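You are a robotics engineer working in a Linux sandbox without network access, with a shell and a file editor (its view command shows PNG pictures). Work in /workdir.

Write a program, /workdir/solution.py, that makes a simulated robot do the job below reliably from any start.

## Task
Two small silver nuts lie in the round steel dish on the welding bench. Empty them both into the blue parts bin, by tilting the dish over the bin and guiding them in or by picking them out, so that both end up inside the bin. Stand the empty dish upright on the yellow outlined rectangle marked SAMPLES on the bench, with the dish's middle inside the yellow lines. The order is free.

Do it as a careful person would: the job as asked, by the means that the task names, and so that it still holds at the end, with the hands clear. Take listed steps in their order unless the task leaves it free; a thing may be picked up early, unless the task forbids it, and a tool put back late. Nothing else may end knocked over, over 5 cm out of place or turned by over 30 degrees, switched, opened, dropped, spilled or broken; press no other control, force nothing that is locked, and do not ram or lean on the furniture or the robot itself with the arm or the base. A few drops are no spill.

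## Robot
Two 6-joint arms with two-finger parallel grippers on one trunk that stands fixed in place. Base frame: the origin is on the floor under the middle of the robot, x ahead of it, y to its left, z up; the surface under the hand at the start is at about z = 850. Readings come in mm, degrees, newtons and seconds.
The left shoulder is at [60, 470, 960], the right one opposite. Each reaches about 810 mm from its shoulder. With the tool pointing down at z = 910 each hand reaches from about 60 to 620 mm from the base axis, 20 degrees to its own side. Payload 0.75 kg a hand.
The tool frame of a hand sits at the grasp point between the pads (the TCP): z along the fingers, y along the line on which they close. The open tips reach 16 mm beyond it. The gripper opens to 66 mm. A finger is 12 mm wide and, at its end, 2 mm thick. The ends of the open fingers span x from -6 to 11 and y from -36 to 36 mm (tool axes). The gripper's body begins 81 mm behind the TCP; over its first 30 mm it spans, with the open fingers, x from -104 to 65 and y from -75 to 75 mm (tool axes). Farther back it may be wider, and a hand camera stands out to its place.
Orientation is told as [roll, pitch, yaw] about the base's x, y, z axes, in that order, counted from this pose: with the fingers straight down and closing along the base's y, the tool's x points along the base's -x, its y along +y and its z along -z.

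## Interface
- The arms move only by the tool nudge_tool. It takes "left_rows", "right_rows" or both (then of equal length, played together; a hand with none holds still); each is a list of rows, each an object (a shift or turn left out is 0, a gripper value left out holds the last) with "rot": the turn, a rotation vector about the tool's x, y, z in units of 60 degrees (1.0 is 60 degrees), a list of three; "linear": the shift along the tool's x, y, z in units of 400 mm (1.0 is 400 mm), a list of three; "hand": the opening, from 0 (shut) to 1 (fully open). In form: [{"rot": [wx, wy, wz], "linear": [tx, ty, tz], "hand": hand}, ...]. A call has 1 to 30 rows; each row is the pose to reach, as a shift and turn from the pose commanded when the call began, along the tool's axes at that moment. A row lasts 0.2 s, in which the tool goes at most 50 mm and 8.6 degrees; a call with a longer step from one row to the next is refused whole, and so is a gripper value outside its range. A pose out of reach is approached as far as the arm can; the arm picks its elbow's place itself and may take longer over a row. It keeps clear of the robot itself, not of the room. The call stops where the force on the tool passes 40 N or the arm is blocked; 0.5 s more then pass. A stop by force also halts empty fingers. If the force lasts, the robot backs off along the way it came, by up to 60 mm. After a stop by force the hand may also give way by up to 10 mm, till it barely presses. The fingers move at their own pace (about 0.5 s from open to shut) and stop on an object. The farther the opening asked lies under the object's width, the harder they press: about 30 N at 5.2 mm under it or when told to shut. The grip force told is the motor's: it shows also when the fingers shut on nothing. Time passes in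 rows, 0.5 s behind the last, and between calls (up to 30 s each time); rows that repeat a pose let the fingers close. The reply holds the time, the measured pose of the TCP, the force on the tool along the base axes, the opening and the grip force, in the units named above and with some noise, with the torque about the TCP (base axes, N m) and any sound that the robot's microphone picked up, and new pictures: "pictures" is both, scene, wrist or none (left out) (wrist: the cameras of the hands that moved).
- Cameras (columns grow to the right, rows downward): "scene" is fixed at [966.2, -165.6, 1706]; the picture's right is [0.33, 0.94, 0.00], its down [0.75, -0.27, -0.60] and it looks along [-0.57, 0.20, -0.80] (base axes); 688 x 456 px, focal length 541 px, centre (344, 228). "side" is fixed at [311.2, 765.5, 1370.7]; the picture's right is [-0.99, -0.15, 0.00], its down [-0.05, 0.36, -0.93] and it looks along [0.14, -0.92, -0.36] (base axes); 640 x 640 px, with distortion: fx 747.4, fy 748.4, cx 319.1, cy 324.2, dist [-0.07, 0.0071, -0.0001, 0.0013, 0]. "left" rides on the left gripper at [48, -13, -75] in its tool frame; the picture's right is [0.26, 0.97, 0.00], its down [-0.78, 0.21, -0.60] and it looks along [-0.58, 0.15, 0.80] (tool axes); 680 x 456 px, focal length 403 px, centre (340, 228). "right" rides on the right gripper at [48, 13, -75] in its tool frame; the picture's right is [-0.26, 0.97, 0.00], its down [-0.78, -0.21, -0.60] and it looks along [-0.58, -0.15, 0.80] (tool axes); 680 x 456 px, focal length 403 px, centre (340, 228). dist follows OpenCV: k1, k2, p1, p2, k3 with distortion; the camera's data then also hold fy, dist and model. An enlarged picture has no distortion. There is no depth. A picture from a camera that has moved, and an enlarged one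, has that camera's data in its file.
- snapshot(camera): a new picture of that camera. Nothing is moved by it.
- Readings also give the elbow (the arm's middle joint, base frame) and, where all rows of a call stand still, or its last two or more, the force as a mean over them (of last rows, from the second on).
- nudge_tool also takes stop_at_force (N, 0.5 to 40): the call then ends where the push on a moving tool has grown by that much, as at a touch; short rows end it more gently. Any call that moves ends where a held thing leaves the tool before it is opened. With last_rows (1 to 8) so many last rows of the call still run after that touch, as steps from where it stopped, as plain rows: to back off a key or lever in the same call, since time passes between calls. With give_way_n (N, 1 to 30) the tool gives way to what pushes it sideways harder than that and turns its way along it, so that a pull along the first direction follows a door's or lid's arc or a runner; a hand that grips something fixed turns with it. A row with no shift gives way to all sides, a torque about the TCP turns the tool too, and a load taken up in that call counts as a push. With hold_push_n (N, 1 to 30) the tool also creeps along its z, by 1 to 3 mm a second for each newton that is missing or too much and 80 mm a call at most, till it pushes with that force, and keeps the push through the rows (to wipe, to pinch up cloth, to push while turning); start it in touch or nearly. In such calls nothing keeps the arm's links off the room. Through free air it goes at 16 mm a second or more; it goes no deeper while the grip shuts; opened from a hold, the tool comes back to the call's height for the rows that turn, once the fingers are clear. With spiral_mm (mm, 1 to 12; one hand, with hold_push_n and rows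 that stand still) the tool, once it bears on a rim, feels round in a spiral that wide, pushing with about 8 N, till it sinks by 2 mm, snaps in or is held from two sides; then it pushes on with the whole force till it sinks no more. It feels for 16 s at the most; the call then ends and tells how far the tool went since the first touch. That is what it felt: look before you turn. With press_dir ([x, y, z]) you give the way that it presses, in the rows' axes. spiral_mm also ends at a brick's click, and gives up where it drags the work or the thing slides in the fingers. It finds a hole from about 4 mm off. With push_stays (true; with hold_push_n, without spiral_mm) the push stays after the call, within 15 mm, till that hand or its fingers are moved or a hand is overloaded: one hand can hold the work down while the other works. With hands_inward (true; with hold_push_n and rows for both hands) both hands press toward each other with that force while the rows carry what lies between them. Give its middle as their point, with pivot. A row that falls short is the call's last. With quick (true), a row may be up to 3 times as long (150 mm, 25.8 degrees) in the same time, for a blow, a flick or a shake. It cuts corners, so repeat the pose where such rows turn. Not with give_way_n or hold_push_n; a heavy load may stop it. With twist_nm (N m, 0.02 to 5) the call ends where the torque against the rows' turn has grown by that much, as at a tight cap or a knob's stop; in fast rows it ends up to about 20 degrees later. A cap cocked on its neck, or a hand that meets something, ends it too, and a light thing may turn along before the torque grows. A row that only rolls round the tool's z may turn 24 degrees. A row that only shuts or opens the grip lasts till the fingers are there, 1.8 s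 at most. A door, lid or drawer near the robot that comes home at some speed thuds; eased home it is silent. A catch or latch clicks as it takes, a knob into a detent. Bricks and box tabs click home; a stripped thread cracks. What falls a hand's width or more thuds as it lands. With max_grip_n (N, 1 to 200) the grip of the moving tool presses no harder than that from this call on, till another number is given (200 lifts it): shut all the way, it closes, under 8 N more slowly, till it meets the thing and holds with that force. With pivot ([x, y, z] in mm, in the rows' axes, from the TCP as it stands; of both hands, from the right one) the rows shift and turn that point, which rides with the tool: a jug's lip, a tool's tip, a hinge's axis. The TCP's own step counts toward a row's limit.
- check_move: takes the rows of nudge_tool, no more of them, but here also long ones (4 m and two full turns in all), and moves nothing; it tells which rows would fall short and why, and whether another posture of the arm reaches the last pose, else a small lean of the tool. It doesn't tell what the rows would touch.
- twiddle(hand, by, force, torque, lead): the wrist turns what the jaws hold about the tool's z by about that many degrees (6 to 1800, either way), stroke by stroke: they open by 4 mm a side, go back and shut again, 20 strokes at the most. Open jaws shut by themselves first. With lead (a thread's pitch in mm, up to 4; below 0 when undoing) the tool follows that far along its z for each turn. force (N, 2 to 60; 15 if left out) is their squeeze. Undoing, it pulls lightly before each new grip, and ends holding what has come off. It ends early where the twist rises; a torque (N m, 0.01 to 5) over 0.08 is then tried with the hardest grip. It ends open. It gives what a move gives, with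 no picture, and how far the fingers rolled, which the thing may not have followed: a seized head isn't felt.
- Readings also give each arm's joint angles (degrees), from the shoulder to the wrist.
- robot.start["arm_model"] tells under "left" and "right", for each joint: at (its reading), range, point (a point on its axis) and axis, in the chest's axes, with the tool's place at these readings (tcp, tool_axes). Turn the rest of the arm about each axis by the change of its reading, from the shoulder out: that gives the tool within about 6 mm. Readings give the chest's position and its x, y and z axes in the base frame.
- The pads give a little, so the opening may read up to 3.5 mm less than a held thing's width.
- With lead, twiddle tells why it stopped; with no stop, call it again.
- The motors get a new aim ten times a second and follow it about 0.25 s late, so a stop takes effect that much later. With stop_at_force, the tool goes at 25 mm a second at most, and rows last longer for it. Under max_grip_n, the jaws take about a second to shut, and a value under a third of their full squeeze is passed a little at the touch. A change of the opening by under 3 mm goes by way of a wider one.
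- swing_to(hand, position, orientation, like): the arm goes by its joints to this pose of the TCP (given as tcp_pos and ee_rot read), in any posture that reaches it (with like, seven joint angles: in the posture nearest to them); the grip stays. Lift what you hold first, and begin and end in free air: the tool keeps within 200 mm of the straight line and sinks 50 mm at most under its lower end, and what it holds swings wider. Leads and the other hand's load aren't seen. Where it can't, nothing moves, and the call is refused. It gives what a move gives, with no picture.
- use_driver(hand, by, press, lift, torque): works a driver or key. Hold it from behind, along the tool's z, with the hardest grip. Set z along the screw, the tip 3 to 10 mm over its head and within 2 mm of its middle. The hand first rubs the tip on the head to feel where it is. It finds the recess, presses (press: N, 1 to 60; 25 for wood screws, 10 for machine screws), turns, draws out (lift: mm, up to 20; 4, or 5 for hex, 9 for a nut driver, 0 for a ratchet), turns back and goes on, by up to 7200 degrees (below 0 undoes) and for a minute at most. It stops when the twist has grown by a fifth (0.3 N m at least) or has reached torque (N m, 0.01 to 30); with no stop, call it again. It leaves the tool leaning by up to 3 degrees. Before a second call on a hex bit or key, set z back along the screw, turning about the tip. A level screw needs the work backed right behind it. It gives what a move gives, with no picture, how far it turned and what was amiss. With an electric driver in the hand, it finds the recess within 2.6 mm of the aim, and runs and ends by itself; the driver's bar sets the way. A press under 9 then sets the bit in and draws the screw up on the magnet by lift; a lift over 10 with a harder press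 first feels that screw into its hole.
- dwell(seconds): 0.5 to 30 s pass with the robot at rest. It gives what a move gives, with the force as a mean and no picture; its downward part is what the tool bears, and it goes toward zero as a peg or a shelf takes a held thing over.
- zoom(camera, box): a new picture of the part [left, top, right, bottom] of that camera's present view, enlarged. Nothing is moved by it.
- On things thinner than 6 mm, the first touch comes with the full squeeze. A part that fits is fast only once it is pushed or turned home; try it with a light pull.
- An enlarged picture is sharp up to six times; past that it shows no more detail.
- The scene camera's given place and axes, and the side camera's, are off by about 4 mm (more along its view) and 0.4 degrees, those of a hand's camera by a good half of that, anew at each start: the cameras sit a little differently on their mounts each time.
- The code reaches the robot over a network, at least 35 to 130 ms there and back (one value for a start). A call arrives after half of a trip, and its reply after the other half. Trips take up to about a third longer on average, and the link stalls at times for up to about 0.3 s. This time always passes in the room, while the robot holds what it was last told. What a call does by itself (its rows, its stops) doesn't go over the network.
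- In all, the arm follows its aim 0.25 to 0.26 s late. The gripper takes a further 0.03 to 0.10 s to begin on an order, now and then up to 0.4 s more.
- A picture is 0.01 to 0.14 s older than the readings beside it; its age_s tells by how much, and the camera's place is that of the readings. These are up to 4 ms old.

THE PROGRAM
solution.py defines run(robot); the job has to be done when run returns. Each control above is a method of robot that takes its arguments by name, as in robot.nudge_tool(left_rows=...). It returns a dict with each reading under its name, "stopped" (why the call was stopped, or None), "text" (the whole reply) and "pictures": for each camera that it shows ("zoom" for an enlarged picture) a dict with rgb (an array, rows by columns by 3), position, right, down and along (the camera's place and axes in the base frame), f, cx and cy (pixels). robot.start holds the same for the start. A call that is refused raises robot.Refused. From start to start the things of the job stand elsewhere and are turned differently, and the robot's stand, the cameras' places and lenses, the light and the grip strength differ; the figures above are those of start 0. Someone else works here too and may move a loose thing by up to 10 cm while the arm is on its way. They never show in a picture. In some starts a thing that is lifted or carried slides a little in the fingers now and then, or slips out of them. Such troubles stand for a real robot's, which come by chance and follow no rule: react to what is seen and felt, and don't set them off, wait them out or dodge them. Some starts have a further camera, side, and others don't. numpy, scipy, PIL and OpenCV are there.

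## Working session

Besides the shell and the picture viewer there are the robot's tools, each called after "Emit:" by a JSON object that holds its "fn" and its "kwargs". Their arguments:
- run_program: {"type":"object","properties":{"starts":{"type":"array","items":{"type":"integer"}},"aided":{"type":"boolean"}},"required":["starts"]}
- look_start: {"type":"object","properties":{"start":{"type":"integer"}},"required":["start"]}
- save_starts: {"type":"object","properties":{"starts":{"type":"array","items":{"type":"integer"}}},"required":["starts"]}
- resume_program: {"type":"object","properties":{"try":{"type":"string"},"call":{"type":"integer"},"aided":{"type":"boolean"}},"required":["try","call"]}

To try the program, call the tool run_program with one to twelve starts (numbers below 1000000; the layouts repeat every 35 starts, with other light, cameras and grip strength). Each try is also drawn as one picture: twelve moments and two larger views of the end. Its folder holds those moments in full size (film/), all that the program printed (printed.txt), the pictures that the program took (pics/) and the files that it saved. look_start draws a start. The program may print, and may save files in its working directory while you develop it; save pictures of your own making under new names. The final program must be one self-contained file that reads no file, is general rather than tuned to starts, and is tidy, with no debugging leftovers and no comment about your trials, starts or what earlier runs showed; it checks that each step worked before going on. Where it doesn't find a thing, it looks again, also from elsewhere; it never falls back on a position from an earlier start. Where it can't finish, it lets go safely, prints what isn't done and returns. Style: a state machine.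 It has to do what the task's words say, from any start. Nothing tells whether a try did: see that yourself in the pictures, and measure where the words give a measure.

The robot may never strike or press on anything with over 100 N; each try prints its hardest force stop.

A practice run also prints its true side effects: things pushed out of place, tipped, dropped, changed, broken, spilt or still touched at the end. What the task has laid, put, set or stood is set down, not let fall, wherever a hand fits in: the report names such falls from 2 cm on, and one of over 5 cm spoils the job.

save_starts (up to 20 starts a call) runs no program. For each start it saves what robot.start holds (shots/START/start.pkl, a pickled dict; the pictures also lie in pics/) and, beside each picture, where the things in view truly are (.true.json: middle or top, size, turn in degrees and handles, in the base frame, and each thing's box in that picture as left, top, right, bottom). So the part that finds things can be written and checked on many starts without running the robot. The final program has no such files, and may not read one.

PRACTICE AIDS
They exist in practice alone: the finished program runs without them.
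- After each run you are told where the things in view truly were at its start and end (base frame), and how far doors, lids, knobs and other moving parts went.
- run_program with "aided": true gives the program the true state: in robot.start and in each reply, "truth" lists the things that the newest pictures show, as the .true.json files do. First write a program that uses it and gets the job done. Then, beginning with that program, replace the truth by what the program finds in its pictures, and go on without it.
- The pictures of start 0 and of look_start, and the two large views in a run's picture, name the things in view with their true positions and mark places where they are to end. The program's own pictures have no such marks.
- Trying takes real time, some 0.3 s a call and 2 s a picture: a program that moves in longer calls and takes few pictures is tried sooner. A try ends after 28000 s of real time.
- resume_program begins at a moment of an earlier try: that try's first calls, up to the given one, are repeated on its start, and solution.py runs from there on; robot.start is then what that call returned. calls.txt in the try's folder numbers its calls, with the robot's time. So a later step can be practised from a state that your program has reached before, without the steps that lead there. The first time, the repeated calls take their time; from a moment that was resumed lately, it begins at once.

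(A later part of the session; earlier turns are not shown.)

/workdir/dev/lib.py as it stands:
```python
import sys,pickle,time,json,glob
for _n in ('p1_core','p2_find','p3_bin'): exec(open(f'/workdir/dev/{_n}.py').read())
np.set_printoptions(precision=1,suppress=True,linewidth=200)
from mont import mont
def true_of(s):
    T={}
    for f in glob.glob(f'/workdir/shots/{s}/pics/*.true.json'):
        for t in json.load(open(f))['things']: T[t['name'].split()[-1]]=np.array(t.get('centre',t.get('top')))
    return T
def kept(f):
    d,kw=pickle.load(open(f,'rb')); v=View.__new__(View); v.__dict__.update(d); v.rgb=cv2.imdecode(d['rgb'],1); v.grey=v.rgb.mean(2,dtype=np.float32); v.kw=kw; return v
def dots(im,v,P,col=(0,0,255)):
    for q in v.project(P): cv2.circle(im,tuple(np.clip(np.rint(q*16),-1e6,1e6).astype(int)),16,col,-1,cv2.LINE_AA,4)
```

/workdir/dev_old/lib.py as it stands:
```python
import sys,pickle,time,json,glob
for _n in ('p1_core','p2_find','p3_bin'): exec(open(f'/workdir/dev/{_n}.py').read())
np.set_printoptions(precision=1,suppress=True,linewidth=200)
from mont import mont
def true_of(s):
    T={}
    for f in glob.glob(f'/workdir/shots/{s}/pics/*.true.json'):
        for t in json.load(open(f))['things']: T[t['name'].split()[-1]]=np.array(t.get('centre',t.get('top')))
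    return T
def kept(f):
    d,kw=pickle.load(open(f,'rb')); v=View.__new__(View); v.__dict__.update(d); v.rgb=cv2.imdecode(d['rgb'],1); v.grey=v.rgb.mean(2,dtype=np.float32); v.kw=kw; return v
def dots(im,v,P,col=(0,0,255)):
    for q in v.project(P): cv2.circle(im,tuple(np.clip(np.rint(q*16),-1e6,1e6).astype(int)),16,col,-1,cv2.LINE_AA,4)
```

```bash
cd /workdir; cat dev/p3_bin.py dev/p4_arm.py
```

```text
# ---------------------------------------------------------------- seeing the bin and the mark

@dataclass
class Place:
    """Where a thing stands on the bench."""
    middle: np.ndarray
    turn: float

    def to_base(self, points):
        return np.asarray(points, float) @ turn_by(self.turn * UP).T + at_height(self.middle, BENCH_Z)

    def to_own(self, points):
        return (np.asarray(points, float) - at_height(self.middle, BENCH_Z)) @ turn_by(self.turn * UP)

    def turned_from(self, other):
        """The angle between two oblongs, whichever end of them is the front."""
        return abs((self.turn - other.turn + 90) % 180 - 90)


def bin_corners(height):
    """The bin's outer corners at a height, in its own frame; the first two are at its low front."""
    half = BIN_FOOT + (BIN_TOP - BIN_FOOT) * height / BIN_H
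    return at_height(half * [[-1, -1], [1, -1], [1, 1], [-1, 1]], height)


FOOT, LIP, TOP = bin_corners(0), bin_corners(BIN_FRONT_H), bin_corners(BIN_H)
BIN_FACES = np.array([FOOT, [FOOT[0], FOOT[1], LIP[1], LIP[0]]]
                     + [[FOOT[i], FOOT[i - 3], TOP[i - 3], TOP[i]] for i in (1, 2, 3)])
BIN_EDGES = np.array([[LIP[0], LIP[1]]] + [[TOP[i], TOP[i - 3]] for i in (1, 2, 3)]
                     + [[FOOT[i], FOOT[i - 3]] for i in range(4)] + [[FOOT[i], TOP[i]] for i in (2, 3)])


def bin_silhouette(view, place, shrink=1):
    mask = np.zeros(view.size[::-1] // shrink, np.uint8)
    faces = (view.project(place.to_base(BIN_FACES)) + 0.5) / shrink - 0.5
    for face in np.rint(np.clip(faces, -3000, 3000) * 16).astype(np.int32):
        cv2.fillConvexPoly(mask, face, 1, shift=4)
    return mask


def spot_bin(view, hint=None):
    """The bin's place that best explains the picture's blue, and how well it does, up to 1."""
    shrink = 3
    blue, hidden = blueness(view) > 0, wide_patches(black_mask(view), 5)
    worth = np.where(blue, 1, np.where(hidden, 0, -0.7)).astype(np.float32)
    worth = cv2.resize(worth, tuple(int(n) for n in view.size // shrink), interpolation=cv2.INTER_AREA)

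    def loss(x):
        return -float((worth * bin_silhouette(view, Place(x[:2], x[2]), shrink)).sum())

    if hint is None:
        plan, xy = view.from_above(blue.astype(np.float32), BENCH_MIDDLE, BENCH_Z + BIN_H / 2, BENCH_HALF, 5)
        dense = cv2.blur(np.nan_to_num(plan), (31, 31))
        middle = xy[np.unravel_index(cv2.GaussianBlur(dense, (0, 0), 5).argmax(), dense.shape)]
        guesses = [[*middle, turn] for turn in range(0, 360, 45)]
    else:
        around = [[*hint.middle + 60 * heading(angle), hint.turn] for angle in range(0, 360, 45)]
        guesses = [[*hint.middle, hint.turn], [*hint.middle, hint.turn + 180], min(around, key=loss)]
    simplex = np.vstack([np.zeros(3), np.diag([20, 20, 12])])
    fits = [minimize(loss, guess, method="Nelder-Mead", options={
        "initial_simplex": guess + simplex, "xatol": 0.5, "fatol": 2}) for guess in guesses]
    best = min(fits, key=lambda fit: fit.fun)
    if hint is not None:
        unmoved = min(fits[:2], key=lambda fit: fit.fun)
        best = unmoved if unmoved.fun < 0.97 * best.fun else best
    place = Place(best.x[:2], best.x[2])
    inside = bin_silhouette(view, place) > 0
    near = cv2.dilate(inside.astype(np.uint8), np.ones((41, 41))) > 0
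    return place, (blue & inside).sum() / max((near & blue | inside & ~hidden).sum(), 0.4 * inside.sum(), 1)


def fit_bin(view, place, lift_spread, tilt_spread):
    """The bin fitted to its outline: its place, its seeming lift and tilt, and the share of edges found."""
    points, directions = along_segments(BIN_EDGES[:, 0], BIN_EDGES[:, 1], 24)
    solid = cv2.erode(bin_silhouette(view, place), np.ones((7, 7)))
    uv = np.clip(np.rint(view.project(place.to_base(points))).astype(int), 0, view.size - 1)
    kinds = (1 - solid[uv[:, 1], uv[:, 0]].astype(int)) * view.shows(place.to_base(points))

    def outline(x):
        rotation = turn_by([x[4], x[5], 0]) @ turn_by(x[3] * UP)
        return (points - BIN_H * UP) @ rotation.T + x[:3], directions @ rotation.T, kinds

    image = np.clip(blueness(view), -25, 25) * 3
    image[wide_patches(black_mask(view), 15)] = np.nan
    spread = np.array([20, 20, lift_spread, 10, tilt_spread, tilt_spread])
    guess = [*place.middle, BENCH_Z + BIN_H, place.turn, 0, 0]
    x, share = fit_edges(view, image, outline, guess, spread, (10, 6, 3, 2))
    return Place(x[:2], x[3]), x[2] - guess[2], x[4:], share


def find_bin(view, hint=None):
    """The bin's place in a picture from afar, or None."""
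    place, score = spot_bin(view, hint)
    if score < 0.35:
        return None
    place, _, _, share = fit_bin(view, place, 2, 0.2)
    return place if share > 0.4 else None


def spot_mark(view):
    """The yellow rectangle's place (its x is the long way) and the share of its lines that show."""
    step = 2.0
    red, green, blue = view.rgb.astype(np.float32).transpose(2, 0, 1)
    yellow = 100 * (np.minimum(red, 1.1 * green) - blue) / (green + 30)
    plan, xy = view.from_above(yellow, BENCH_MIDDLE, BENCH_Z, BENCH_HALF, step)
    lines = np.clip((cv2.morphologyEx(np.nan_to_num(plan), cv2.MORPH_TOPHAT, np.ones((9, 9))) - 2) / 8, 0, 1)
    corners = at_height(MARK_HALF * [[-1, -1], [1, -1], [1, 1], [-1, 1]], 0)
    outline = along_segments(corners, np.roll(corners, 1, 0), 30)[0]
    best = (None, 0.0)
    for turn in range(0, 180, 3):
        kernel = np.zeros((121, 121), np.float32)
        for scale, weight in ((1, 1), (0.8, -0.5), (1.2, -0.5)):
            cells = np.rint(60 + scale * outline @ turn_by(turn * UP).T / step).astype(int)
            np.add.at(kernel, (cells[:, 1], cells[:, 0]), weight / len(outline))
        match = cv2.GaussianBlur(cv2.filter2D(lines, -1, kernel, borderType=cv2.BORDER_CONSTANT), (0, 0), 0.7)
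        cell = np.unravel_index(match.argmax(), match.shape)
        if match[cell] > best[1]:
            best = (Place(xy[cell], float(turn)), match[cell])
    return best


def find_mark(view):
    place, score = spot_mark(view)
    return place if score > 0.45 else None


# ---------------------------------------------------------------- the arms
# A pose is six numbers: the TCP's x, y, z, a lean about the base's x and y, and a yaw.

TOOL_DOWN = np.diag([-1.0, 1.0, -1.0])
FINGERTIPS = np.array([3.0, 0.0, 16.0])  # the point between the fingers' ends, in the tool's axes
CAMERA, CAMERA_SIGHT = np.array([48.0, 0.0, -75.0]), np.array([-0.48, 0.0, 1.0])
FULL_OPENING = 66.0
WRIST_TO_TCP, WRIST_ROLL = 200.0, 163.0
WRIST_REACH = 578.0  # short of a straight elbow, where the joints' friction would read as a large force


class Blocked(Exception):
    """A move was stopped on its way, or can't be made."""


def rotation_of(pose):
    pose = np.asarray(pose, float)
    return turn_by(at_height(pose[..., 3:5], 0)) @ turn_by(pose[..., 5:] * UP) @ TOOL_DOWN


def pose_of(position, rotation, near_yaw):
    axis = np.cross(UP, -rotation[:, 2])
    lean = unit(axis) * np.degrees(np.arctan2(np.linalg.norm(axis), -rotation[2, 2]))
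    upright = turn_by(-lean) @ rotation @ TOOL_DOWN
    yaw = np.degrees(np.arctan2(upright[1, 0], upright[0, 0]))
    return np.r_[position, lean[:2], near_yaw + (yaw - near_yaw + 180) % 360 - 180]


def tips_at(point, lean, yaw):
    """The pose that puts the fingertips at a point."""
    pose = np.concatenate([point, lean, np.asarray(yaw)[..., None]], -1)
    pose[..., :3] -= rotation_of(pose) @ FINGERTIPS
    return pose


def tips_of(pose):
    return pose[..., :3] + rotation_of(pose) @ FINGERTIPS


def raised(pose, mm):
    return pose + np.asarray(mm)[..., None] * [0, 0, 1, 0, 0, 0]


def tips_raised_to(pose, z):
    return raised(pose, z - tips_of(pose)[2])


def backed_off(pose, mm):
    """The pose drawn back along the fingers."""
    return np.r_[pose[:3] - mm * rotation_of(pose)[:, 2], pose[3:]]


def finger_outline(opening):
    """The edges of the two fingers' ends as the hand's camera sees them, in the tool's axes."""
    y = opening / 2
    starts = np.array([[-1.8, y, 16], [8.0, y + 2, 16], [-1.8, y, 16]])
    ends = np.array([[8.0, y, 16], [10.8, y + 8.2, 2], [-6.7, y + 1.3, 2]])
    mirror = np.array([1, -1, 1])
    return along_segments(np.vstack([starts, starts * mirror]), np.vstack([ends, ends * mirror]), 10)


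class Arm:
    """One arm. Poses are true ones: the readings plus the error that its camera has shown."""

    def __init__(self, robot, side):
        self.robot, self.side, self.reply = robot, side, robot.start
        self.shoulder = np.array(robot.start["chest position"]) + robot.start["arm_model"][side]["point"][1]
        self.aim = np.zeros(6)
        self.aim = self.reading()
        self.error = np.zeros(6)
        self.mount_shift, self.mount_share = np.zeros(3), 0.7

    def reading(self):
        rotation = Rotation.from_euler("xyz", self.reply[self.side + "_ee_rot"], degrees=True).as_matrix()
        return pose_of(self.reply[self.side + "_tcp_pos"], rotation @ TOOL_DOWN, self.aim[5])

    @property
    def pose(self):
        return self.reading() + self.error

    @property
    def goal(self):
        return self.aim + self.error

    @property
    def lag(self):
        """How far the soft joints have left the tool from its aim."""
        return self.reading() - self.aim

    @property
    def opening(self):
        return self.reply[self.side + "_opening"]

    def facing(self, point):
        """The heading from the shoulder to a point."""
        offset = np.asarray(point)[..., :2] - self.shoulder[:2]
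        return np.degrees(np.arctan2(offset[..., 1], offset[..., 0]))

    def stretch(self, pose):
        """The distance from the shoulder to the wrist at a pose."""
        pose = np.asarray(pose) - self.error
        return np.linalg.norm(pose[..., :3] - WRIST_TO_TCP * rotation_of(pose)[..., 2] - self.shoulder, axis=-1)

    def reaches(self, pose, spare=0.0):
        return (self.stretch(pose) <= WRIST_REACH - spare) & (abs(pose[..., 5] - self.facing(pose)) <= WRIST_ROLL)

    def within_reach(self, pose, reach=WRIST_REACH):
        """The pose, leant toward the shoulder about the fingertips as far as the reach needs."""
        tips, lean = tips_of(pose), heading(self.facing(pose) - 90)
        for degrees in np.arange(0, 60, 0.5):
            leant = tips_at(tips, pose[3:5] + degrees * lean, pose[5])
            if self.stretch(leant) <= reach:
                return leant
        raise Blocked("the place is out of reach")

    def move(self, *poses, opening=None, speed=150.0):
        """Goes through the poses, easing into each, and leaning where the reach needs it."""
        path, last = [], self.goal
        for pose in poses:
            change = pose - last
            seconds = max(np.linalg.norm(change[:3]) / speed, np.linalg.norm(change[3:]) / 25, 0.4)
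            count = int(np.ceil(seconds / 0.2))
            share = np.arange(1, count + 1) / count
            path += [last + s * s * (3 - 2 * s) * change for s in share]
            last = pose
        path = [self.within_reach(pose, WRIST_REACH + 4) - self.error for pose in path]
        path.append(path[-1])
        for first in range(0, len(path), 30):
            self.send(path[first:first + 30], opening)

    def grip(self, opening):
        self.send([self.aim] * 3, opening)

    def send(self, aims, opening):
        start = rotation_of(self.aim)
        rows = [{"linear": (start.T @ (aim[:3] - self.aim[:3]) / 400).tolist(),
                 "rot": (Rotation.from_matrix(start.T @ rotation_of(aim)).as_rotvec(degrees=True) / 60).tolist()}
                for aim in aims]
        if opening is not None:
            rows[0]["hand"] = min(opening / FULL_OPENING, 1.0)
        try:
            self.reply = self.robot.nudge_tool(**{self.side + "_rows": rows})
        except self.robot.Refused as refusal:
            raise Blocked(str(refusal)) from refusal
        if self.reply["stopped"]:
            self.aim = self.reading()
            raise Blocked(self.reply["stopped"])
        self.aim = aims[-1]

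    def rise(self):
        """Goes straight up to travel height."""
        if tips_of(self.goal)[2] < TRAVEL_Z - 15:
            self.move(self.within_reach(tips_raised_to(self.goal, TRAVEL_Z)))

    def travel(self, pose, opening=None):
        self.rise()
        self.move(self.within_reach(pose), opening=opening)

    def park(self):
        side = np.sign(self.shoulder[1])
        rest = np.array([300, 350 * side, TRAVEL_Z + 90, 0, 0, np.clip(self.goal[5], -100, 100)])
        if apart(self.goal, rest) > 60 and side * self.goal[1] < 350:
            self.travel(rest)

    def settle_at(self, pose):
        """Comes down to a pose in steps that make up for the lag."""
        while self.pose[2] > pose[2] + 4 and self.lag[2] < 15:
            self.step_down(pose, min(40, 0.6 * (self.pose[2] - pose[2]) + 2))

    def touch_down(self, pose):
        """Comes down to a pose, and on past it till the hand or its load bears. Tells whether it did."""
        free = np.clip(self.lag[2], 3, 8)
        while self.pose[2] > pose[2] - 25:
            step = np.clip((self.pose[2] - pose[2] - 6) / 2, 4, 15)
            if self.step_down(pose, step) > 0.6 * step:
                free = max(free, min(self.lag[2], 8))
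            elif self.lag[2] > free + 4.5:
                self.move(raised(self.goal, self.lag[2] - free))
                return True
        return False

    def step_down(self, pose, step):
        """Lowers the aim by a step while holding the tool over the pose. Returns how far the tool sank."""
        before, aim = self.pose[2], pose - self.lag
        aim[2] = self.goal[2] - step
        self.move(aim, speed=max(25, 1.5 * step))
        return before - self.pose[2]

    def viewpoint(self, point, yaw):
        """The pose at travel height from which the camera sees a point between the fingers, or None."""
        for degrees in range(0, 50, 2):
            pose = np.r_[point, degrees * heading(self.facing(point) - 90), yaw]
            sight = rotation_of(pose) @ CAMERA_SIGHT
            pose[:3] -= rotation_of(pose) @ CAMERA
            pose[:3] += sight * (TRAVEL_Z - 10 - tips_of(pose)[2]) / sight[2]
            if self.reaches(pose):
                return pose
        return None

    def look(self):
        """The hand camera's picture, placed where the hand truly is."""
        view = View(self.robot.snapshot(camera=self.side)["pictures"][self.side])
        read, true = self.reading(), self.pose
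        view.position = rotation_of(read).T @ (view.position - read[:3])
        view.axes = view.axes @ rotation_of(read)
        if self.mount_share < 0.96 and self.opening > FULL_OPENING / 2 - 2:
            self.find_mount(view)
        view.position = true[:3] + rotation_of(true) @ (view.position + self.mount_shift)
        view.axes = view.axes @ rotation_of(true).T
        return view

    def find_mount(self, view):
        """Measures on the fingers' ends how the camera sits on its mount (view in the tool's axes)."""
        points, directions = finger_outline(self.opening)
        image = 60 * np.log(view.grey + 20)
        for depth in (0, 4, -4, 8, -8):
            shift, share = fit_edges(view, image, lambda x: (points - x, directions, np.ones(len(points))),
                                     depth * CAMERA_SIGHT, np.full(3, 3.0), (5, 3, 2, 1))
            if share > self.mount_share:
                self.mount_shift, self.mount_share = shift, share

    def correct(self, view, seen, tilt, true):
        """Learns the hand's error from a level thing that seemed to be elsewhere and tilted.

        Returns the view as it truly was.
        """
        hand = self.pose[:3]
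        shift = true - (turn_by([*-tilt, 0]) @ (seen - hand) + hand)
        self.error += np.r_[shift, -tilt, 0]
        return view.shifted(shift, [*-tilt, 0], hand)
```

```bash
cd /workdir; cat dev/p5_plan.py
```

```text
# ---------------------------------------------------------------- planning

PICK_OPENING, RELEASE_OPENING, DISH_OPENING = 34.0, 28.0, 36.0
DISH_WALL_LEAN, DISH_GRIP_R, DISH_GRIP_H = 22.0, 64.5, 17.5
HAND_BOXES = [((-17, -75, -100), (22, 75, -81)), ((-31, -40, -100), (36, 40, -92)),
              ((-104, -22, -140), (-58, 22, -96)), ((44, -25, -92), (68, 25, -68))]


def hand_points(opening):
    """Points on the edges of the fingers, the gripper's body and its cameras, in the tool's axes."""
    back, x, y, outer = combinations(np.arange(0, 97, 6), (-1, 0, 1), (-1, 1), (0, 1))
    thickness = 2 + 0.36 * np.minimum(back, 55)
    width = 5 + 0.4 * np.minimum(back, 55)
    parts = [FINGERTIPS + np.c_[x * width, y * (opening / 2 + outer * thickness), -back]]
    for low, high in HAND_BOXES:
        grid = np.transpose(combinations(*[np.linspace(a, b, (b - a) // 14 + 2) for a, b in zip(low, high)]))
        parts.append(grid[((grid == low) | (grid == high)).sum(1) >= 2])
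    return np.vstack(parts)


def gap_to_bin(place, points):
    """The distance on the bench from points to the bin's outline."""
    return np.linalg.norm(np.maximum(abs(place.to_own(at_height(points, 0))[..., :2]) - BIN_TOP, 0), axis=-1)


@dataclass
class Obstacles:
    """What the hand has to keep clear of."""
    bin: Place
    dish: np.ndarray = None
    nuts: tuple = ()

    def top_near(self, points, margin):
        """The height of the highest thing within a margin of each point."""
        out = abs(self.bin.to_own(points)[..., :2])
        wall = ((out - BIN_TOP).max(-1) < margin) & ((out - BIN_INSIDE).max(-1) > -margin)
        top = wall * (BENCH_Z + BIN_H)
        if self.dish is not None:
            out = apart(points, self.dish)
            slope = np.interp(out + margin, (DISH_FLOOR_R, DISH_RIM_R), (DISH_FLOOR_H, DISH_RIM_H))
            wall = (out + margin > DISH_FLOOR_R) & (out - margin < DISH_RIM_R + 1)
            top = np.maximum(top, wall * (BENCH_Z + slope))
        for nut in self.nuts:
            top = np.maximum(top, (apart(points, nut) < 0.6 * NUT_FLATS + margin) * nut[2])
        return top

    def overlap(self, poses, opening, caution=1.0):
        """How far the hand has to be raised from each pose to be clear; below zero it is clear."""
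        points = hand_points(opening)
        margin = np.asarray(caution)[..., None] * (3 + 0.07 * (FINGERTIPS[2] - points[:, 2]))
        placed = poses[:, None, :3] + points @ rotation_of(poses).transpose(0, 2, 1)
        return (self.top_near(placed, margin) + margin - placed[..., 2]).max(1)


def plan_pick(arm, nut, obstacles, liked_yaw):
    """The most upright and best cleared pose that has the fingertips round a nut, or None."""
    yaw, pitch, roll, slide, caution = combinations(
        nut.turn % 10 + np.arange(-270, 270, 10), np.arange(-48, 49, 4), (-15, -10, -5, 0, 5, 10, 15),
        (-4, 0, 4), (0.5, 1.0, 1.7))
    askew = abs((yaw + 90 - nut.turn + nut.repeat / 2) % nut.repeat - nut.repeat / 2)
    cost = (0.6 * abs(pitch) + 2 * abs(roll) + 1.5 * askew + 4 * abs(slide) + 40 / caution
            + 0.05 * abs(yaw - liked_yaw))
    lean = pitch[:, None] * heading(yaw + 90) + roll[:, None] * heading(yaw)
    poses = tips_at(at_height(nut.middle[:2] + slide[:, None] * heading(yaw), nut.floor_z), lean, yaw)
    usable = np.flatnonzero(arm.reaches(poses, spare=6))
    for batch in np.array_split(usable[np.argsort(cost[usable])], len(usable) // 200 + 1):
        if len(batch):
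            clear = obstacles.overlap(poses[batch], PICK_OPENING, caution[batch]) < 0
            if clear.any():
                return poses[batch[clear.argmax()]]
    return None


def plan_release(arm, place, taken, caution):
    """The lowest pose over the bin's floor that keeps the hand clear of the walls, or None.

    The fingers close along the bin, and the camera is on the far side, whence it looks straight in.
    """
    backward = arm.facing(place.middle) + 180 * np.array([-1, 1])
    x, y, lean, swing, square, askew = combinations(
        np.arange(-30, 31, 10), np.arange(-60, 61, 15), np.arange(0, 60, 3), np.arange(-45, 46, 15),
        backward + (place.turn - backward + 90) % 180 - 90, (-15, 0, 15))
    yaw = square + askew
    tips = place.to_base(at_height(np.c_[x, y], BIN_H / 2))
    poses = tips_at(tips, lean[:, None] * heading(arm.facing(place.middle) - 90 + swing), yaw)
    needed = (lean == 0) | ~arm.reaches(poses, spare=16)
    poses = poses[(arm.stretch(poses) <= WRIST_REACH) & needed & (abs(yaw - arm.facing(place.middle)) < WRIST_ROLL)]
    if not len(poses):
        return None
    lowest = BIN_FLOOR_Z + 12 - tips_of(poses)[:, 2]
    poses = raised(poses, np.maximum(Obstacles(place).overlap(poses, RELEASE_OPENING, caution), lowest))
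    tips = tips_of(poses)
    cost = tips[:, 2] + 0.04 * apart(tips, place.middle) + 0.1 * np.linalg.norm(poses[:, 3:5], axis=1)
    for spot in taken:
        cost += 0.5 * np.maximum(30 - apart(tips, place.to_base(spot)), 0)
    cost[~arm.reaches(poses, spare=-3) | (tips[:, 2] > BENCH_Z + BIN_H)] = np.inf
    return poses[cost.argmin()] if np.isfinite(cost.min()) else None


def plan_spot(mark, bin_place):
    """Where the dish is to stand: near the rectangle's middle and away from the bin."""
    spots = mark.to_base(at_height(np.transpose(combinations(*[np.arange(-half + 17, half - 16, 2) for half in MARK_HALF])), 0))
    crowding = np.maximum(DISH_RIM_R + 25 - gap_to_bin(bin_place, spots), 0)
    return spots[(apart(spots, mark.middle) + 4 * crowding).argmin(), :2]


def plan_route(start, end, bin_place):
    """Places for the dish's middle on a short way round the bin, with one bend half way."""
    bends = (start[:2] + end) / 2 + np.transpose(combinations(*[np.arange(-240, 241, 10)] * 2))
    routes = np.concatenate([np.linspace(start[:2], bends, 12, False), np.linspace(bends, end, 13)]).swapaxes(0, 1)
    gaps = gap_to_bin(bin_place, routes) - DISH_RIM_R
    wanted = np.minimum(gaps[:, :1] + 0.2 * apart(routes, start), gaps[:, -1:] + 0.2 * apart(routes, end))
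    crowding = np.maximum(np.minimum(wanted, 40) - gaps, 0).max(1)
    first, second = apart(bends, start), apart(bends, end)
    return routes[(first + second + 0.02 * abs(first - second) + 20 * crowding).argmin()]


@dataclass
class DishGrip:
    """A way to hold the dish by its wall."""
    arm: Arm
    swing: float  # from the side that is nearest to the shoulder
    roll: float

    def poses(self, middles):
        """The hand's poses for a dish that stands on the bench at these places."""
        inward = self.arm.facing(middles) + self.swing
        tips = at_height(middles[..., :2] - DISH_GRIP_R * heading(inward), BENCH_Z + DISH_GRIP_H)
        return tips_at(tips, DISH_WALL_LEAN * heading(inward - 90), inward + self.roll)

    def usable_part(self, route, bin_place):
        """The route as far as the arm reaches and keeps clear of the bin."""
        poses = self.poses(route)
        fine = self.arm.reaches(raised(poses, 30), spare=-4) & (Obstacles(bin_place).overlap(poses, DISH_OPENING, 1.5) < 0)
        return route[:np.r_[fine, False].argmin()]


def plan_dish_grip(arms, route, bin_place):
    """The grip that takes the dish farthest along its route, or None."""
    grips = [DishGrip(arm, swing, roll) for swing in (0, -20, 20, -40, 40, -60, 60) for roll in (-90, 90) for arm in arms]
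    best = max(grips, key=lambda grip: len(grip.usable_part(route, bin_place)))
    return best if len(best.usable_part(route, bin_place)) > 1 else None
```

```bash
cd /workdir; cat dev/p6_job.py; cat dev/hooks.py
```

```text
# ---------------------------------------------------------------- the job

NUT_SCORE, STRAY_SCORE = 0.4, 0.45
NUT_GRIP, WALL_GRIP = (5.0, 24.0), (1.2, 8.0)  # the openings at which they are held
HOVER, CARRY_LIFT = 32.0, 26.0
MOST_VISITS = 14


class State(Enum):
    SURVEY = auto()
    FIND_NUT = auto()
    SEARCH = auto()
    PICK_NUT = auto()
    DELIVER_NUT = auto()
    CHECK_BIN = auto()
    GRASP_DISH = auto()
    CARRY_DISH = auto()
    CHECK_DISH = auto()
    RECOVER = auto()
    FINISH = auto()


class Job:
    """The state machine: each state is the method of its name, which returns the next state."""

    def __init__(self, robot):
        self.robot = robot
        self.arms = [Arm(robot, "left"), Arm(robot, "right")]
        self.bin = self.dish = self.mark = None
        self.nuts = []  # those last seen outside the bin, the next to pick first
        self.counted = []  # those seen in the bin, in its own frame
        self.refuted = []  # places that seemed to hold a nut and didn't
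        self.lost_at = None
        self.held = None  # NUT_GRIP or WALL_GRIP while something is in the hand
        self.taken_at = None
        self.dish_grip = None
        self.dish_placed = False
        self.visits = Counter()

    def run(self):
        state = State.SURVEY
        while state is not State.FINISH and self.visits[state] < MOST_VISITS:
            self.visits[state] += 1
            try:
                state = getattr(self, state.name.lower())()
            except Blocked as reason:
                print(f"{state.name} was interrupted: {reason}")
                state = State.RECOVER
        self.finish()

    # ------------------------------------------------------------ looking

    def fixed_view(self, camera="scene"):
        return View(self.robot.snapshot(camera=camera)["pictures"][camera])

    def overviews(self):
        """Pictures of the whole bench, from one place after another."""
        yield self.fixed_view()
        for arm in self.arms:
            arm.park()
        yield self.fixed_view()
        if "side" in self.robot.start["pictures"]:
            yield self.fixed_view("side")
        for arm in self.arms:
            self.use(arm)
            for y in (150, 0):
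                arm.travel(np.array([300, y * np.sign(arm.shoulder[1]), 1160, 0, 0, 0]), FULL_OPENING)
                yield arm.look()

    def bin_has_moved(self, view=None):
        """Follows the bin with the scene camera."""
        place = find_bin(view or self.fixed_view(), self.bin)
        if place is None or apart(place.middle, self.bin.middle) < 12 and place.turned_from(self.bin) < 6:
            return False
        self.bin = place
        return True

    def look_at(self, point, yaws):
        """A picture of a point from above, at the first yaw that the arm can take, or None."""
        for yaw in yaws:
            pose = self.arm.viewpoint(point, yaw)
            if pose is not None:
                self.arm.travel(pose, FULL_OPENING)
                return self.arm.look()
        return None

    def look_into_dish(self, yaw):
        """A picture of the dish from above, on which the hand's error is measured, or None."""
        for _ in range(3):
            target = self.dish
            view = self.look_at(target, [yaw])
            if view is None:
                return None
            scene = self.fixed_view()
            self.bin_has_moved(scene)
            from_afar = find_dish(scene, target, 130)
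            score, seen = spot_dish(view, target, 60, range(-12, 13, 4))
            seen, tilt, share = fit_dish(view, seen, 10, 3) if score > 0.2 else (seen, None, 0)
            if share > 0.55:
                agree = from_afar is not None and apart(from_afar, seen) < 35
                self.dish = at_height(from_afar if agree else seen, DISH_FLOOR_Z)
                if apart(seen, target) < 35:
                    return self.arm.correct(view, seen, tilt, self.dish)
            elif from_afar is not None and apart(from_afar, target) > 15:
                self.dish = from_afar
            else:
                yaw -= 30 * np.sign(yaw - self.arm.facing(target))
        return None

    def measure_bin(self, view):
        """The bin's place as the hand sees it, and the view put right; the place is None if it doesn't show."""
        place, _ = spot_bin(view, self.bin)
        place, lift, tilt, share = fit_bin(view, place, 8, 3)
        if share < 0.6:
            return None, view
        top = place.to_base(BIN_H * UP)
        near = apart(place.middle, self.bin.middle) < 35
        if not near:
            self.bin = place
        view = self.arm.correct(view, top + lift * UP, tilt, self.bin.to_base(BIN_H * UP))
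        return Place(self.bin.middle, place.turn), view

    def count_in_bin(self, view):
        place, view = self.measure_bin(view)
        place = place or self.bin
        image = np.where(wide_patches(black_mask(view), 41), np.float32(np.nan), view.grey)
        seen = [place.to_own(nut.middle) for y in (-55, 55) for on_edge in (False, True)
                for nut in spot_nuts(view, image, place.to_base([0, y, BIN_FLOOR_H]), 85, on_edge)
                if nut.score > STRAY_SCORE]
        inside = []
        for spot in seen:
            if (abs(spot[:2]) < BIN_FOOT).all() and all(apart(spot, other) > NUT_H + 4 for other in inside):
                inside.append(spot)
        if len(inside) >= len(self.counted):
            self.counted = inside

    def nuts_in(self, view, floor_point, half, least, on_edge=False):
        """The nuts that show round a point, outside the bin."""
        return [nut for nut in spot_nuts(view, steel_only(view), floor_point, half, on_edge)
                if nut.score > least and gap_to_bin(self.bin, nut.middle) > 0
                and all(apart(nut.middle, spot) > 8 for spot in self.refuted)]

    # ------------------------------------------------------------ handling

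    def use(self, arm):
        for other in self.arms:
            if other is not arm:
                other.park()
        self.arm = arm

    def use_nearest_arm(self, point):
        """Takes the arm that is best placed to carry a nut from there to the bin."""
        self.use(min(self.arms, key=lambda arm: max(apart(arm.shoulder, point), apart(arm.shoulder, self.bin.middle))))

    def across(self):
        """The yaw at which the hand's wide side is turned along the bin's wall and its camera box is clear."""
        return min(self.bin.turn % 180 + np.array([-270, -90, 90]), key=lambda yaw: abs(yaw - self.arm.facing(self.dish)))

    def holds(self, grip):
        return grip[0] < self.arm.opening < grip[1]

    def put_down(self):
        """Sets down what the hand holds: the dish where it is, a nut where it was taken."""
        arm, is_dish = self.arm, self.held is WALL_GRIP
        if not is_dish:
            arm.travel(tips_raised_to(self.taken_at, TRAVEL_Z))
            arm.move(raised(self.taken_at, HOVER))
        below = tips_raised_to(arm.pose, BENCH_Z + DISH_GRIP_H) if is_dish else self.taken_at
        self.set_down(below)

    def set_down(self, pose):
        arm, opening = self.arm, DISH_OPENING if self.held is WALL_GRIP else PICK_OPENING
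        if not arm.touch_down(pose):
            raise Blocked("nothing took the weight")
        arm.grip(opening)
        self.held = None
        arm.move(backed_off(arm.goal, 45), speed=60)
        arm.rise()

    # ------------------------------------------------------------ the states

    def survey(self):
        self.bin = self.dish = None
        for view in self.overviews():
            self.bin = self.bin or find_bin(view)
            self.mark = self.mark or find_mark(view)
            self.dish = find_dish(view) if self.dish is None else self.dish
            if self.bin and self.mark and self.dish is not None:
                return State.FIND_NUT
        print("The bin, the dish or the yellow rectangle can't be found.")
        return State.FINISH

    def find_nut(self):
        if len(self.counted) >= NUT_COUNT:
            return State.CHECK_DISH
        self.use_nearest_arm(self.dish)
        view = self.look_into_dish(self.across())
        if view is None:
            return State.SURVEY
        self.nuts = self.nuts_in(view, self.dish, DISH_FLOOR_R - 5, NUT_SCORE)
        return State.PICK_NUT if self.nuts else State.SEARCH

    def search(self):
        """Looks for a missing nut in the bin, in the dish from other sides, and on the bench."""
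        self.use_nearest_arm(self.dish)
        for turn in (90, -90):
            yaw = self.across() + turn
            view = self.look_at(self.bin.to_base(BIN_FLOOR_H * UP), [yaw, yaw - turn])
            if view:
                self.count_in_bin(view)
            if len(self.counted) >= NUT_COUNT:
                return State.CHECK_DISH
        for turn in (-60, 60):
            view = self.look_into_dish(self.across() + turn)
            if view and self.choose_stray(view, self.dish, DISH_FLOOR_R):
                return State.PICK_NUT
        middle = at_height((self.dish[:2] + self.bin.middle) / 2 if self.lost_at is None else self.lost_at, BENCH_Z)
        for radius, count in ((0, 1), (110, 6), (220, 12)):
            for angle in np.arange(count) * 360 / count:
                point = middle + radius * at_height(heading(angle), 0)
                if (abs(self.bin.to_own(point)[:2]) < BIN_TOP - 40).all() or point[0] < 300:
                    continue
                self.use(min(self.arms, key=lambda arm: apart(arm.shoulder, point) - 100 * (arm is self.arm)))
                view = self.look_at(point, [self.across(), self.arm.facing(point)])
                if view and self.choose_stray(view, point, 110):
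                    return State.PICK_NUT
        return State.FINISH if self.dish_placed else State.CHECK_DISH

    def choose_stray(self, view, floor_point, half):
        nuts = [nut for on_edge in (False, True) for nut in self.nuts_in(view, floor_point, half, STRAY_SCORE, on_edge)
                if (apart(nut.middle, self.dish) < DISH_FLOOR_R) == (floor_point[2] > BENCH_Z)]
        self.nuts = sorted(nuts, key=lambda nut: -nut.score)[:1]
        return bool(self.nuts)

    def pick_nut(self):
        arm, nut = self.arm, self.nuts[0]
        others = [other.middle + other.half_height * UP for other in self.nuts[1:]]
        pose = plan_pick(arm, nut, Obstacles(self.bin, self.dish, others), 1.5 * self.across())
        if pose is None:
            return State.FINISH if self.dish_placed else State.GRASP_DISH
        arm.move(arm.within_reach(tips_raised_to(pose, TRAVEL_Z - 10)), raised(pose, HOVER), opening=PICK_OPENING)
        view = arm.look()
        close = spot_nuts(view, view.grey, at_height(nut.middle, nut.floor_z), 14, nut.on_edge)
        if not close or close[0].score < NUT_SCORE:
            self.refuted.append(nut.middle)
            return State.FIND_NUT
        if self.bin_has_moved():
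            return State.FIND_NUT
        arm.correct(view, fit_nut(view, close[0])[0].middle, np.zeros(2), nut.middle)
        arm.touch_down(pose)
        arm.grip(0)
        if not self.holds(NUT_GRIP):
            arm.grip(PICK_OPENING)
            return State.FIND_NUT
        self.held, self.taken_at, self.refuted = NUT_GRIP, pose, []
        return State.DELIVER_NUT

    def deliver_nut(self):
        arm = self.arm
        arm.rise()
        self.bin_has_moved()
        pose = plan_release(arm, self.bin, self.counted, 1.2)
        if pose is None:
            self.put_down()
            return State.SURVEY
        arm.travel(tips_raised_to(pose, TRAVEL_Z))
        if self.bin_has_moved():
            return State.DELIVER_NUT
        aimed_at = self.bin
        place, _ = self.measure_bin(arm.look())
        pose = plan_release(arm, place or self.bin, self.counted, 1.2 if place else 2.5)
        if self.bin is not aimed_at or pose is None:
            return State.DELIVER_NUT
        arm.travel(tips_raised_to(pose, TRAVEL_Z) - arm.lag * [1, 1, 0, 0, 0, 0])
        arm.settle_at(pose)
        if not self.holds(NUT_GRIP):
            return State.RECOVER
        arm.grip(RELEASE_OPENING)
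        self.held = None
        return State.CHECK_BIN

    def check_bin(self):
        arm, before = self.arm, len(self.counted)
        arm.rise()
        arm.grip(FULL_OPENING)
        self.count_in_bin(arm.look())
        if len(self.counted) == before:
            view = self.look_at(self.bin.to_base(BIN_FLOOR_H * UP), [self.across()])
            if view:
                self.count_in_bin(view)
        return State.FIND_NUT

    def check_dish(self):
        for arm in self.arms:
            arm.park()
        dish = next((found for found in map(find_dish, self.overviews()) if found is not None), None)
        if dish is None:
            return State.SURVEY
        self.dish = dish
        self.dish_placed = (abs(self.mark.to_own(dish)[:2]) < MARK_HALF - 12).all()
        if not self.dish_placed:
            return State.GRASP_DISH
        return State.FINISH if len(self.counted) >= NUT_COUNT else State.FIND_NUT

    def route(self):
        return plan_route(self.dish, plan_spot(self.mark, self.bin), self.bin)

    def grasp_dish(self):
        self.bin_has_moved()
        self.dish_grip = plan_dish_grip(self.arms[::-1], self.route(), self.bin)
        if self.dish_grip is None:
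            print("No hand can take hold of the dish.")
            return State.FINISH
        self.use(self.dish_grip.arm)
        arm, aimed_at = self.arm, (self.dish, self.bin)
        if self.look_into_dish(self.dish_grip.poses(self.dish)[5]) is None:
            return State.SURVEY
        if apart(self.dish, aimed_at[0]) > 20 or self.bin is not aimed_at[1]:
            return State.GRASP_DISH
        pose = self.dish_grip.poses(self.dish)
        ready = backed_off(pose, 55)
        arm.move(arm.within_reach(tips_raised_to(ready, TRAVEL_Z - 10)), ready, opening=DISH_OPENING)
        scene = self.fixed_view()
        seen = find_dish(scene, self.dish, 130)
        if self.bin_has_moved(scene) or seen is not None and apart(seen, self.dish) > 15:
            return State.CHECK_DISH
        for mm in (35, 15, 0):
            arm.move(backed_off(pose, mm) - arm.lag, speed=30)
        arm.grip(0)
        if not self.holds(WALL_GRIP):
            arm.grip(DISH_OPENING)
            arm.move(ready, speed=60)
            return State.CHECK_DISH
        self.held = WALL_GRIP
        return State.CARRY_DISH

    def carry_dish(self):
        """Carries the dish low over the bench, in stages, as far along its route as this arm can."""
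        arm, grip = self.arm, self.dish_grip
        above = raised(grip.poses(self.dish), CARRY_LIFT)
        for _ in range(3):
            if arm.pose[2] < above[2] - 6:
                arm.move(raised(above, -min(arm.lag[2], -12)), speed=40)
        self.bin_has_moved()
        stages = grip.usable_part(self.route(), self.bin)[:0:-6][::-1]
        for middle in stages:
            arm.move(raised(grip.poses(middle), CARRY_LIFT - 0.7 * arm.lag[2]), speed=70)
            self.dish = at_height(middle, DISH_FLOOR_Z)
            if not self.holds(WALL_GRIP):
                return State.RECOVER
            if self.bin_has_moved():
                return State.CARRY_DISH
        self.set_down(grip.poses(self.dish))
        return State.CHECK_DISH

    def recover(self):
        arm = self.arm
        if self.held:
            arm.grip(0)
            if not self.holds(self.held):
                self.lost_at = tips_of(arm.pose) if self.held is NUT_GRIP else self.lost_at
                self.held = None
        if self.held is WALL_GRIP:
            self.put_down()
        arm.rise()
        return State.DELIVER_NUT if self.held else State.SURVEY

    def finish(self):
        try:
            if self.held:
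                self.put_down()
            for arm in self.arms:
                arm.park()
        except Blocked as reason:
            print(f"The hand could not be cleared: {reason}")
        missing = NUT_COUNT - len(self.counted)
        if missing > 0:
            print(f"Not done: {missing} of the nuts can't be seen in the bin.")
        if not self.dish_placed:
            print("Not done: the dish doesn't stand on the yellow rectangle.")
        if missing <= 0 and self.dish_placed:
            print("Done: both nuts are in the bin and the dish stands on the yellow rectangle.")


def run(robot):
    Job(robot).run()


# ======== development hooks
import pickle, time as _time
np.set_printoptions(precision=1, suppress=True, linewidth=200)
_f = open('trace.txt', 'w')
def P(*a): print(*a, file=_f, flush=True)
_n = [0]; _J = [None]; _st = ['']
def KEEP(tag, view, **kw):
    _n[0] += 1
    d = dict(view.__dict__); d.pop('grey'); d['rgb'] = cv2.imencode('.png', d['rgb'])[1]
    j = _J[0]
    kw.update(state=_st[0], dish=j.dish, bin=None if j.bin is None else (j.bin.middle, j.bin.turn), pose=j.arm.pose, opening=j.arm.opening)
    pickle.dump((d, kw), open('v%03d_%s_%s.pkl' % (_n[0], tag, _st[0]), 'wb')); P('  view', _n[0], tag)
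    return view
def _fmt(r):
    if isinstance(r, Place): return 'Place(%s %.1f)' % (r.middle, r.turn)
    if isinstance(r, Nut): return 'Nut(%s %.0f %s%.2f)' % (r.middle, r.turn, 'EDGE ' * r.on_edge, r.score)
    if isinstance(r, View): return 'view'
    if isinstance(r, DishGrip): return 'grip %s %s %s' % (r.arm.side, r.swing, r.roll)
    if isinstance(r, (list, tuple)): return ' '.join(_fmt(x) for x in r)
    if isinstance(r, (float, np.floating)): return '%.2f' % r
    return str(r)
def _wrap(name):
    f = globals()[name]
    def g(*a, **k):
        r = f(*a, **k); P('   ', name, _fmt(r[:3] if name == 'spot_nuts' else r)); return r
    globals()[name] = g
for _x in 'spot_dish fit_dish spot_bin fit_bin spot_mark spot_nuts fit_nut plan_pick plan_release plan_spot plan_dish_grip'.split(): _wrap(_x)
_send = Arm.send
def send(a, aims, opening):
    try: _send(a, aims, opening)
    finally:
        r = a.reply
        extra = [l for l in r['text'].split('\n') if not l.startswith(('time', 'left_', 'right_', 'chest', 'left joints', 'right joints'))]
        P('  %s t=%.1f tips' % (a.side[0], r['time']), tips_of(a.pose), a.goal[3:], 'lag', a.lag, 'F', np.round(r[a.side + '_wrist_force']).astype(int), 'op', a.opening, r[a.side + '_gripper_force'], *extra)
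Arm.send = send
_look = Arm.look
Arm.look = lambda a: KEEP(a.side, _look(a))
_fv = Job.fixed_view
Job.fixed_view = lambda j, camera='scene': KEEP(camera, _fv(j, camera))
_corr = Arm.correct
def correct(a, *x):
    v = _corr(a, *x); P('    error', a.side, a.error, 'mount', a.mount_shift, '%.2f' % a.mount_share); return v
Arm.correct = correct
_bm = Job.bin_has_moved
def bm(j, view=None):
    r = _bm(j, view)
    if r: P('BIN MOVED', _fmt(j.bin))
    return r
Job.bin_has_moved = bm
def _state(name):
    f = getattr(Job, name)
    def g(j):
        _J[0] = j; _st[0] = name; P('==', name, 'counted', j.counted); return f(j)
    setattr(Job, name, g)
for _s in State: _state(_s.name.lower())
```

```bash
cd /workdir; ls runs | tr '\n' ' '; echo; ls runs/008_start48 | tr '\n' ' ' | cut -c1-600; echo; cat dev/sumup.sh; cat dev/t_plan.py
```

```text
003_start0 004_start1 004_start12 004_start13 004_start16 004_start2 004_start22 004_start5 004_start9 005_start16 006_start16 006_start9 007_start40 007_start41 007_start42 007_start43 007_start44 007_start45 007_start46 007_start47 008_start48 008_start49 008_start50 008_start51 008_start52 008_start53 008_start54 008_start55 008_start56 008_start57 008_start58 008_start59 
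calls.txt film film.png pics printed.txt solution.py trace.txt v001_scene_survey.pkl v002_left_find_nut.pkl v003_scene_find_nut.pkl v004_left_pick_nut.pkl v005_scene_pick_nut.pkl v006_scene_deliver_nut.pkl v007_scene_deliver_nut.pkl v008_left_deliver_nut.pkl v009_scene_survey.pkl v010_left_find_nut.pkl v011_scene_find_nut.pkl v012_left_pick_nut.pkl v013_scene_pick_nut.pkl v014_scene_deliver_nut.pkl v015_scene_deliver_nut.pkl v016_left_deliver_nut.pkl v017_scene_survey.pkl v018_left_find_nut.pkl v019_scene_find_nut.pkl v020_left_search.pkl v021_left_search.pkl v022_scene_check_dish.pkl v023_sce

#!/bin/bash
for d in "$@"; do echo "$(basename $d): $(grep -E '^==|^BIN|stopped' $d/trace.txt | sed -E 's/^== ([a-z_]+).*/\1/; s/^BIN MOVED.*/BINMOVED/; s/.*stopped.*: the held.*/SLIP/; s/.*stopped.*/STOP/' | tr '\n' ' ' | sed 's/find_nut pick_nut deliver_nut check_bin/NUT/g; s/check_dish grasp_dish carry_dish check_dish/DISH/g')"; done
from lib import *
for _n in ('p4_arm','p5_plan'): exec(open(f'/workdir/dev/{_n}.py').read())
class R: start=pickle.load(open('/workdir/shots/0/start.pkl','rb'))
L,Rr=Arm(R,'left'),Arm(R,'right')
print(len(hand_points(30)))
for d in [(390,10),(390,60),(390,110),(440,10),(440,60),(440,110)]:
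    d=np.array(d,float); b=Place(d+[180,40],0.); mark=Place(d+[140,-220],90.)
    N=[Nut(np.r_[d+[0,dy],868],0.,False) for dy in(-25,20)]
    t=time.time()
    for i in (0,1):
        p=plan_pick(L,N[i],Obstacles(b,d,[N[1-i].middle+4*UP]),-120); print(' pick',p)
    t1=time.time()
    for c in (1.0,1.3):
        p=plan_release(L,b,[],c); print(' rel',c,b.to_own(tips_of(p)),p[3:],L.stretch(p).round())
    t2=time.time()
    s=plan_spot(mark,b); r=plan_route(d,s,b); g=plan_dish_grip([Rr,L],r,b)
    print(d,'spot',s-mark.middle,'bend',r[12],(gap_to_bin(b,r)-75).min().round(),g.arm.side,g.swing,g.roll,len(g.usable_part(r,b)),'%.1f %.1f %.1f'%(t1-t,t2-t1,time.time()-t2), L.viewpoint(at_height(d,864),-90),Rr.viewpoint(at_height(d,864),Rr.facing(d)-90))
```

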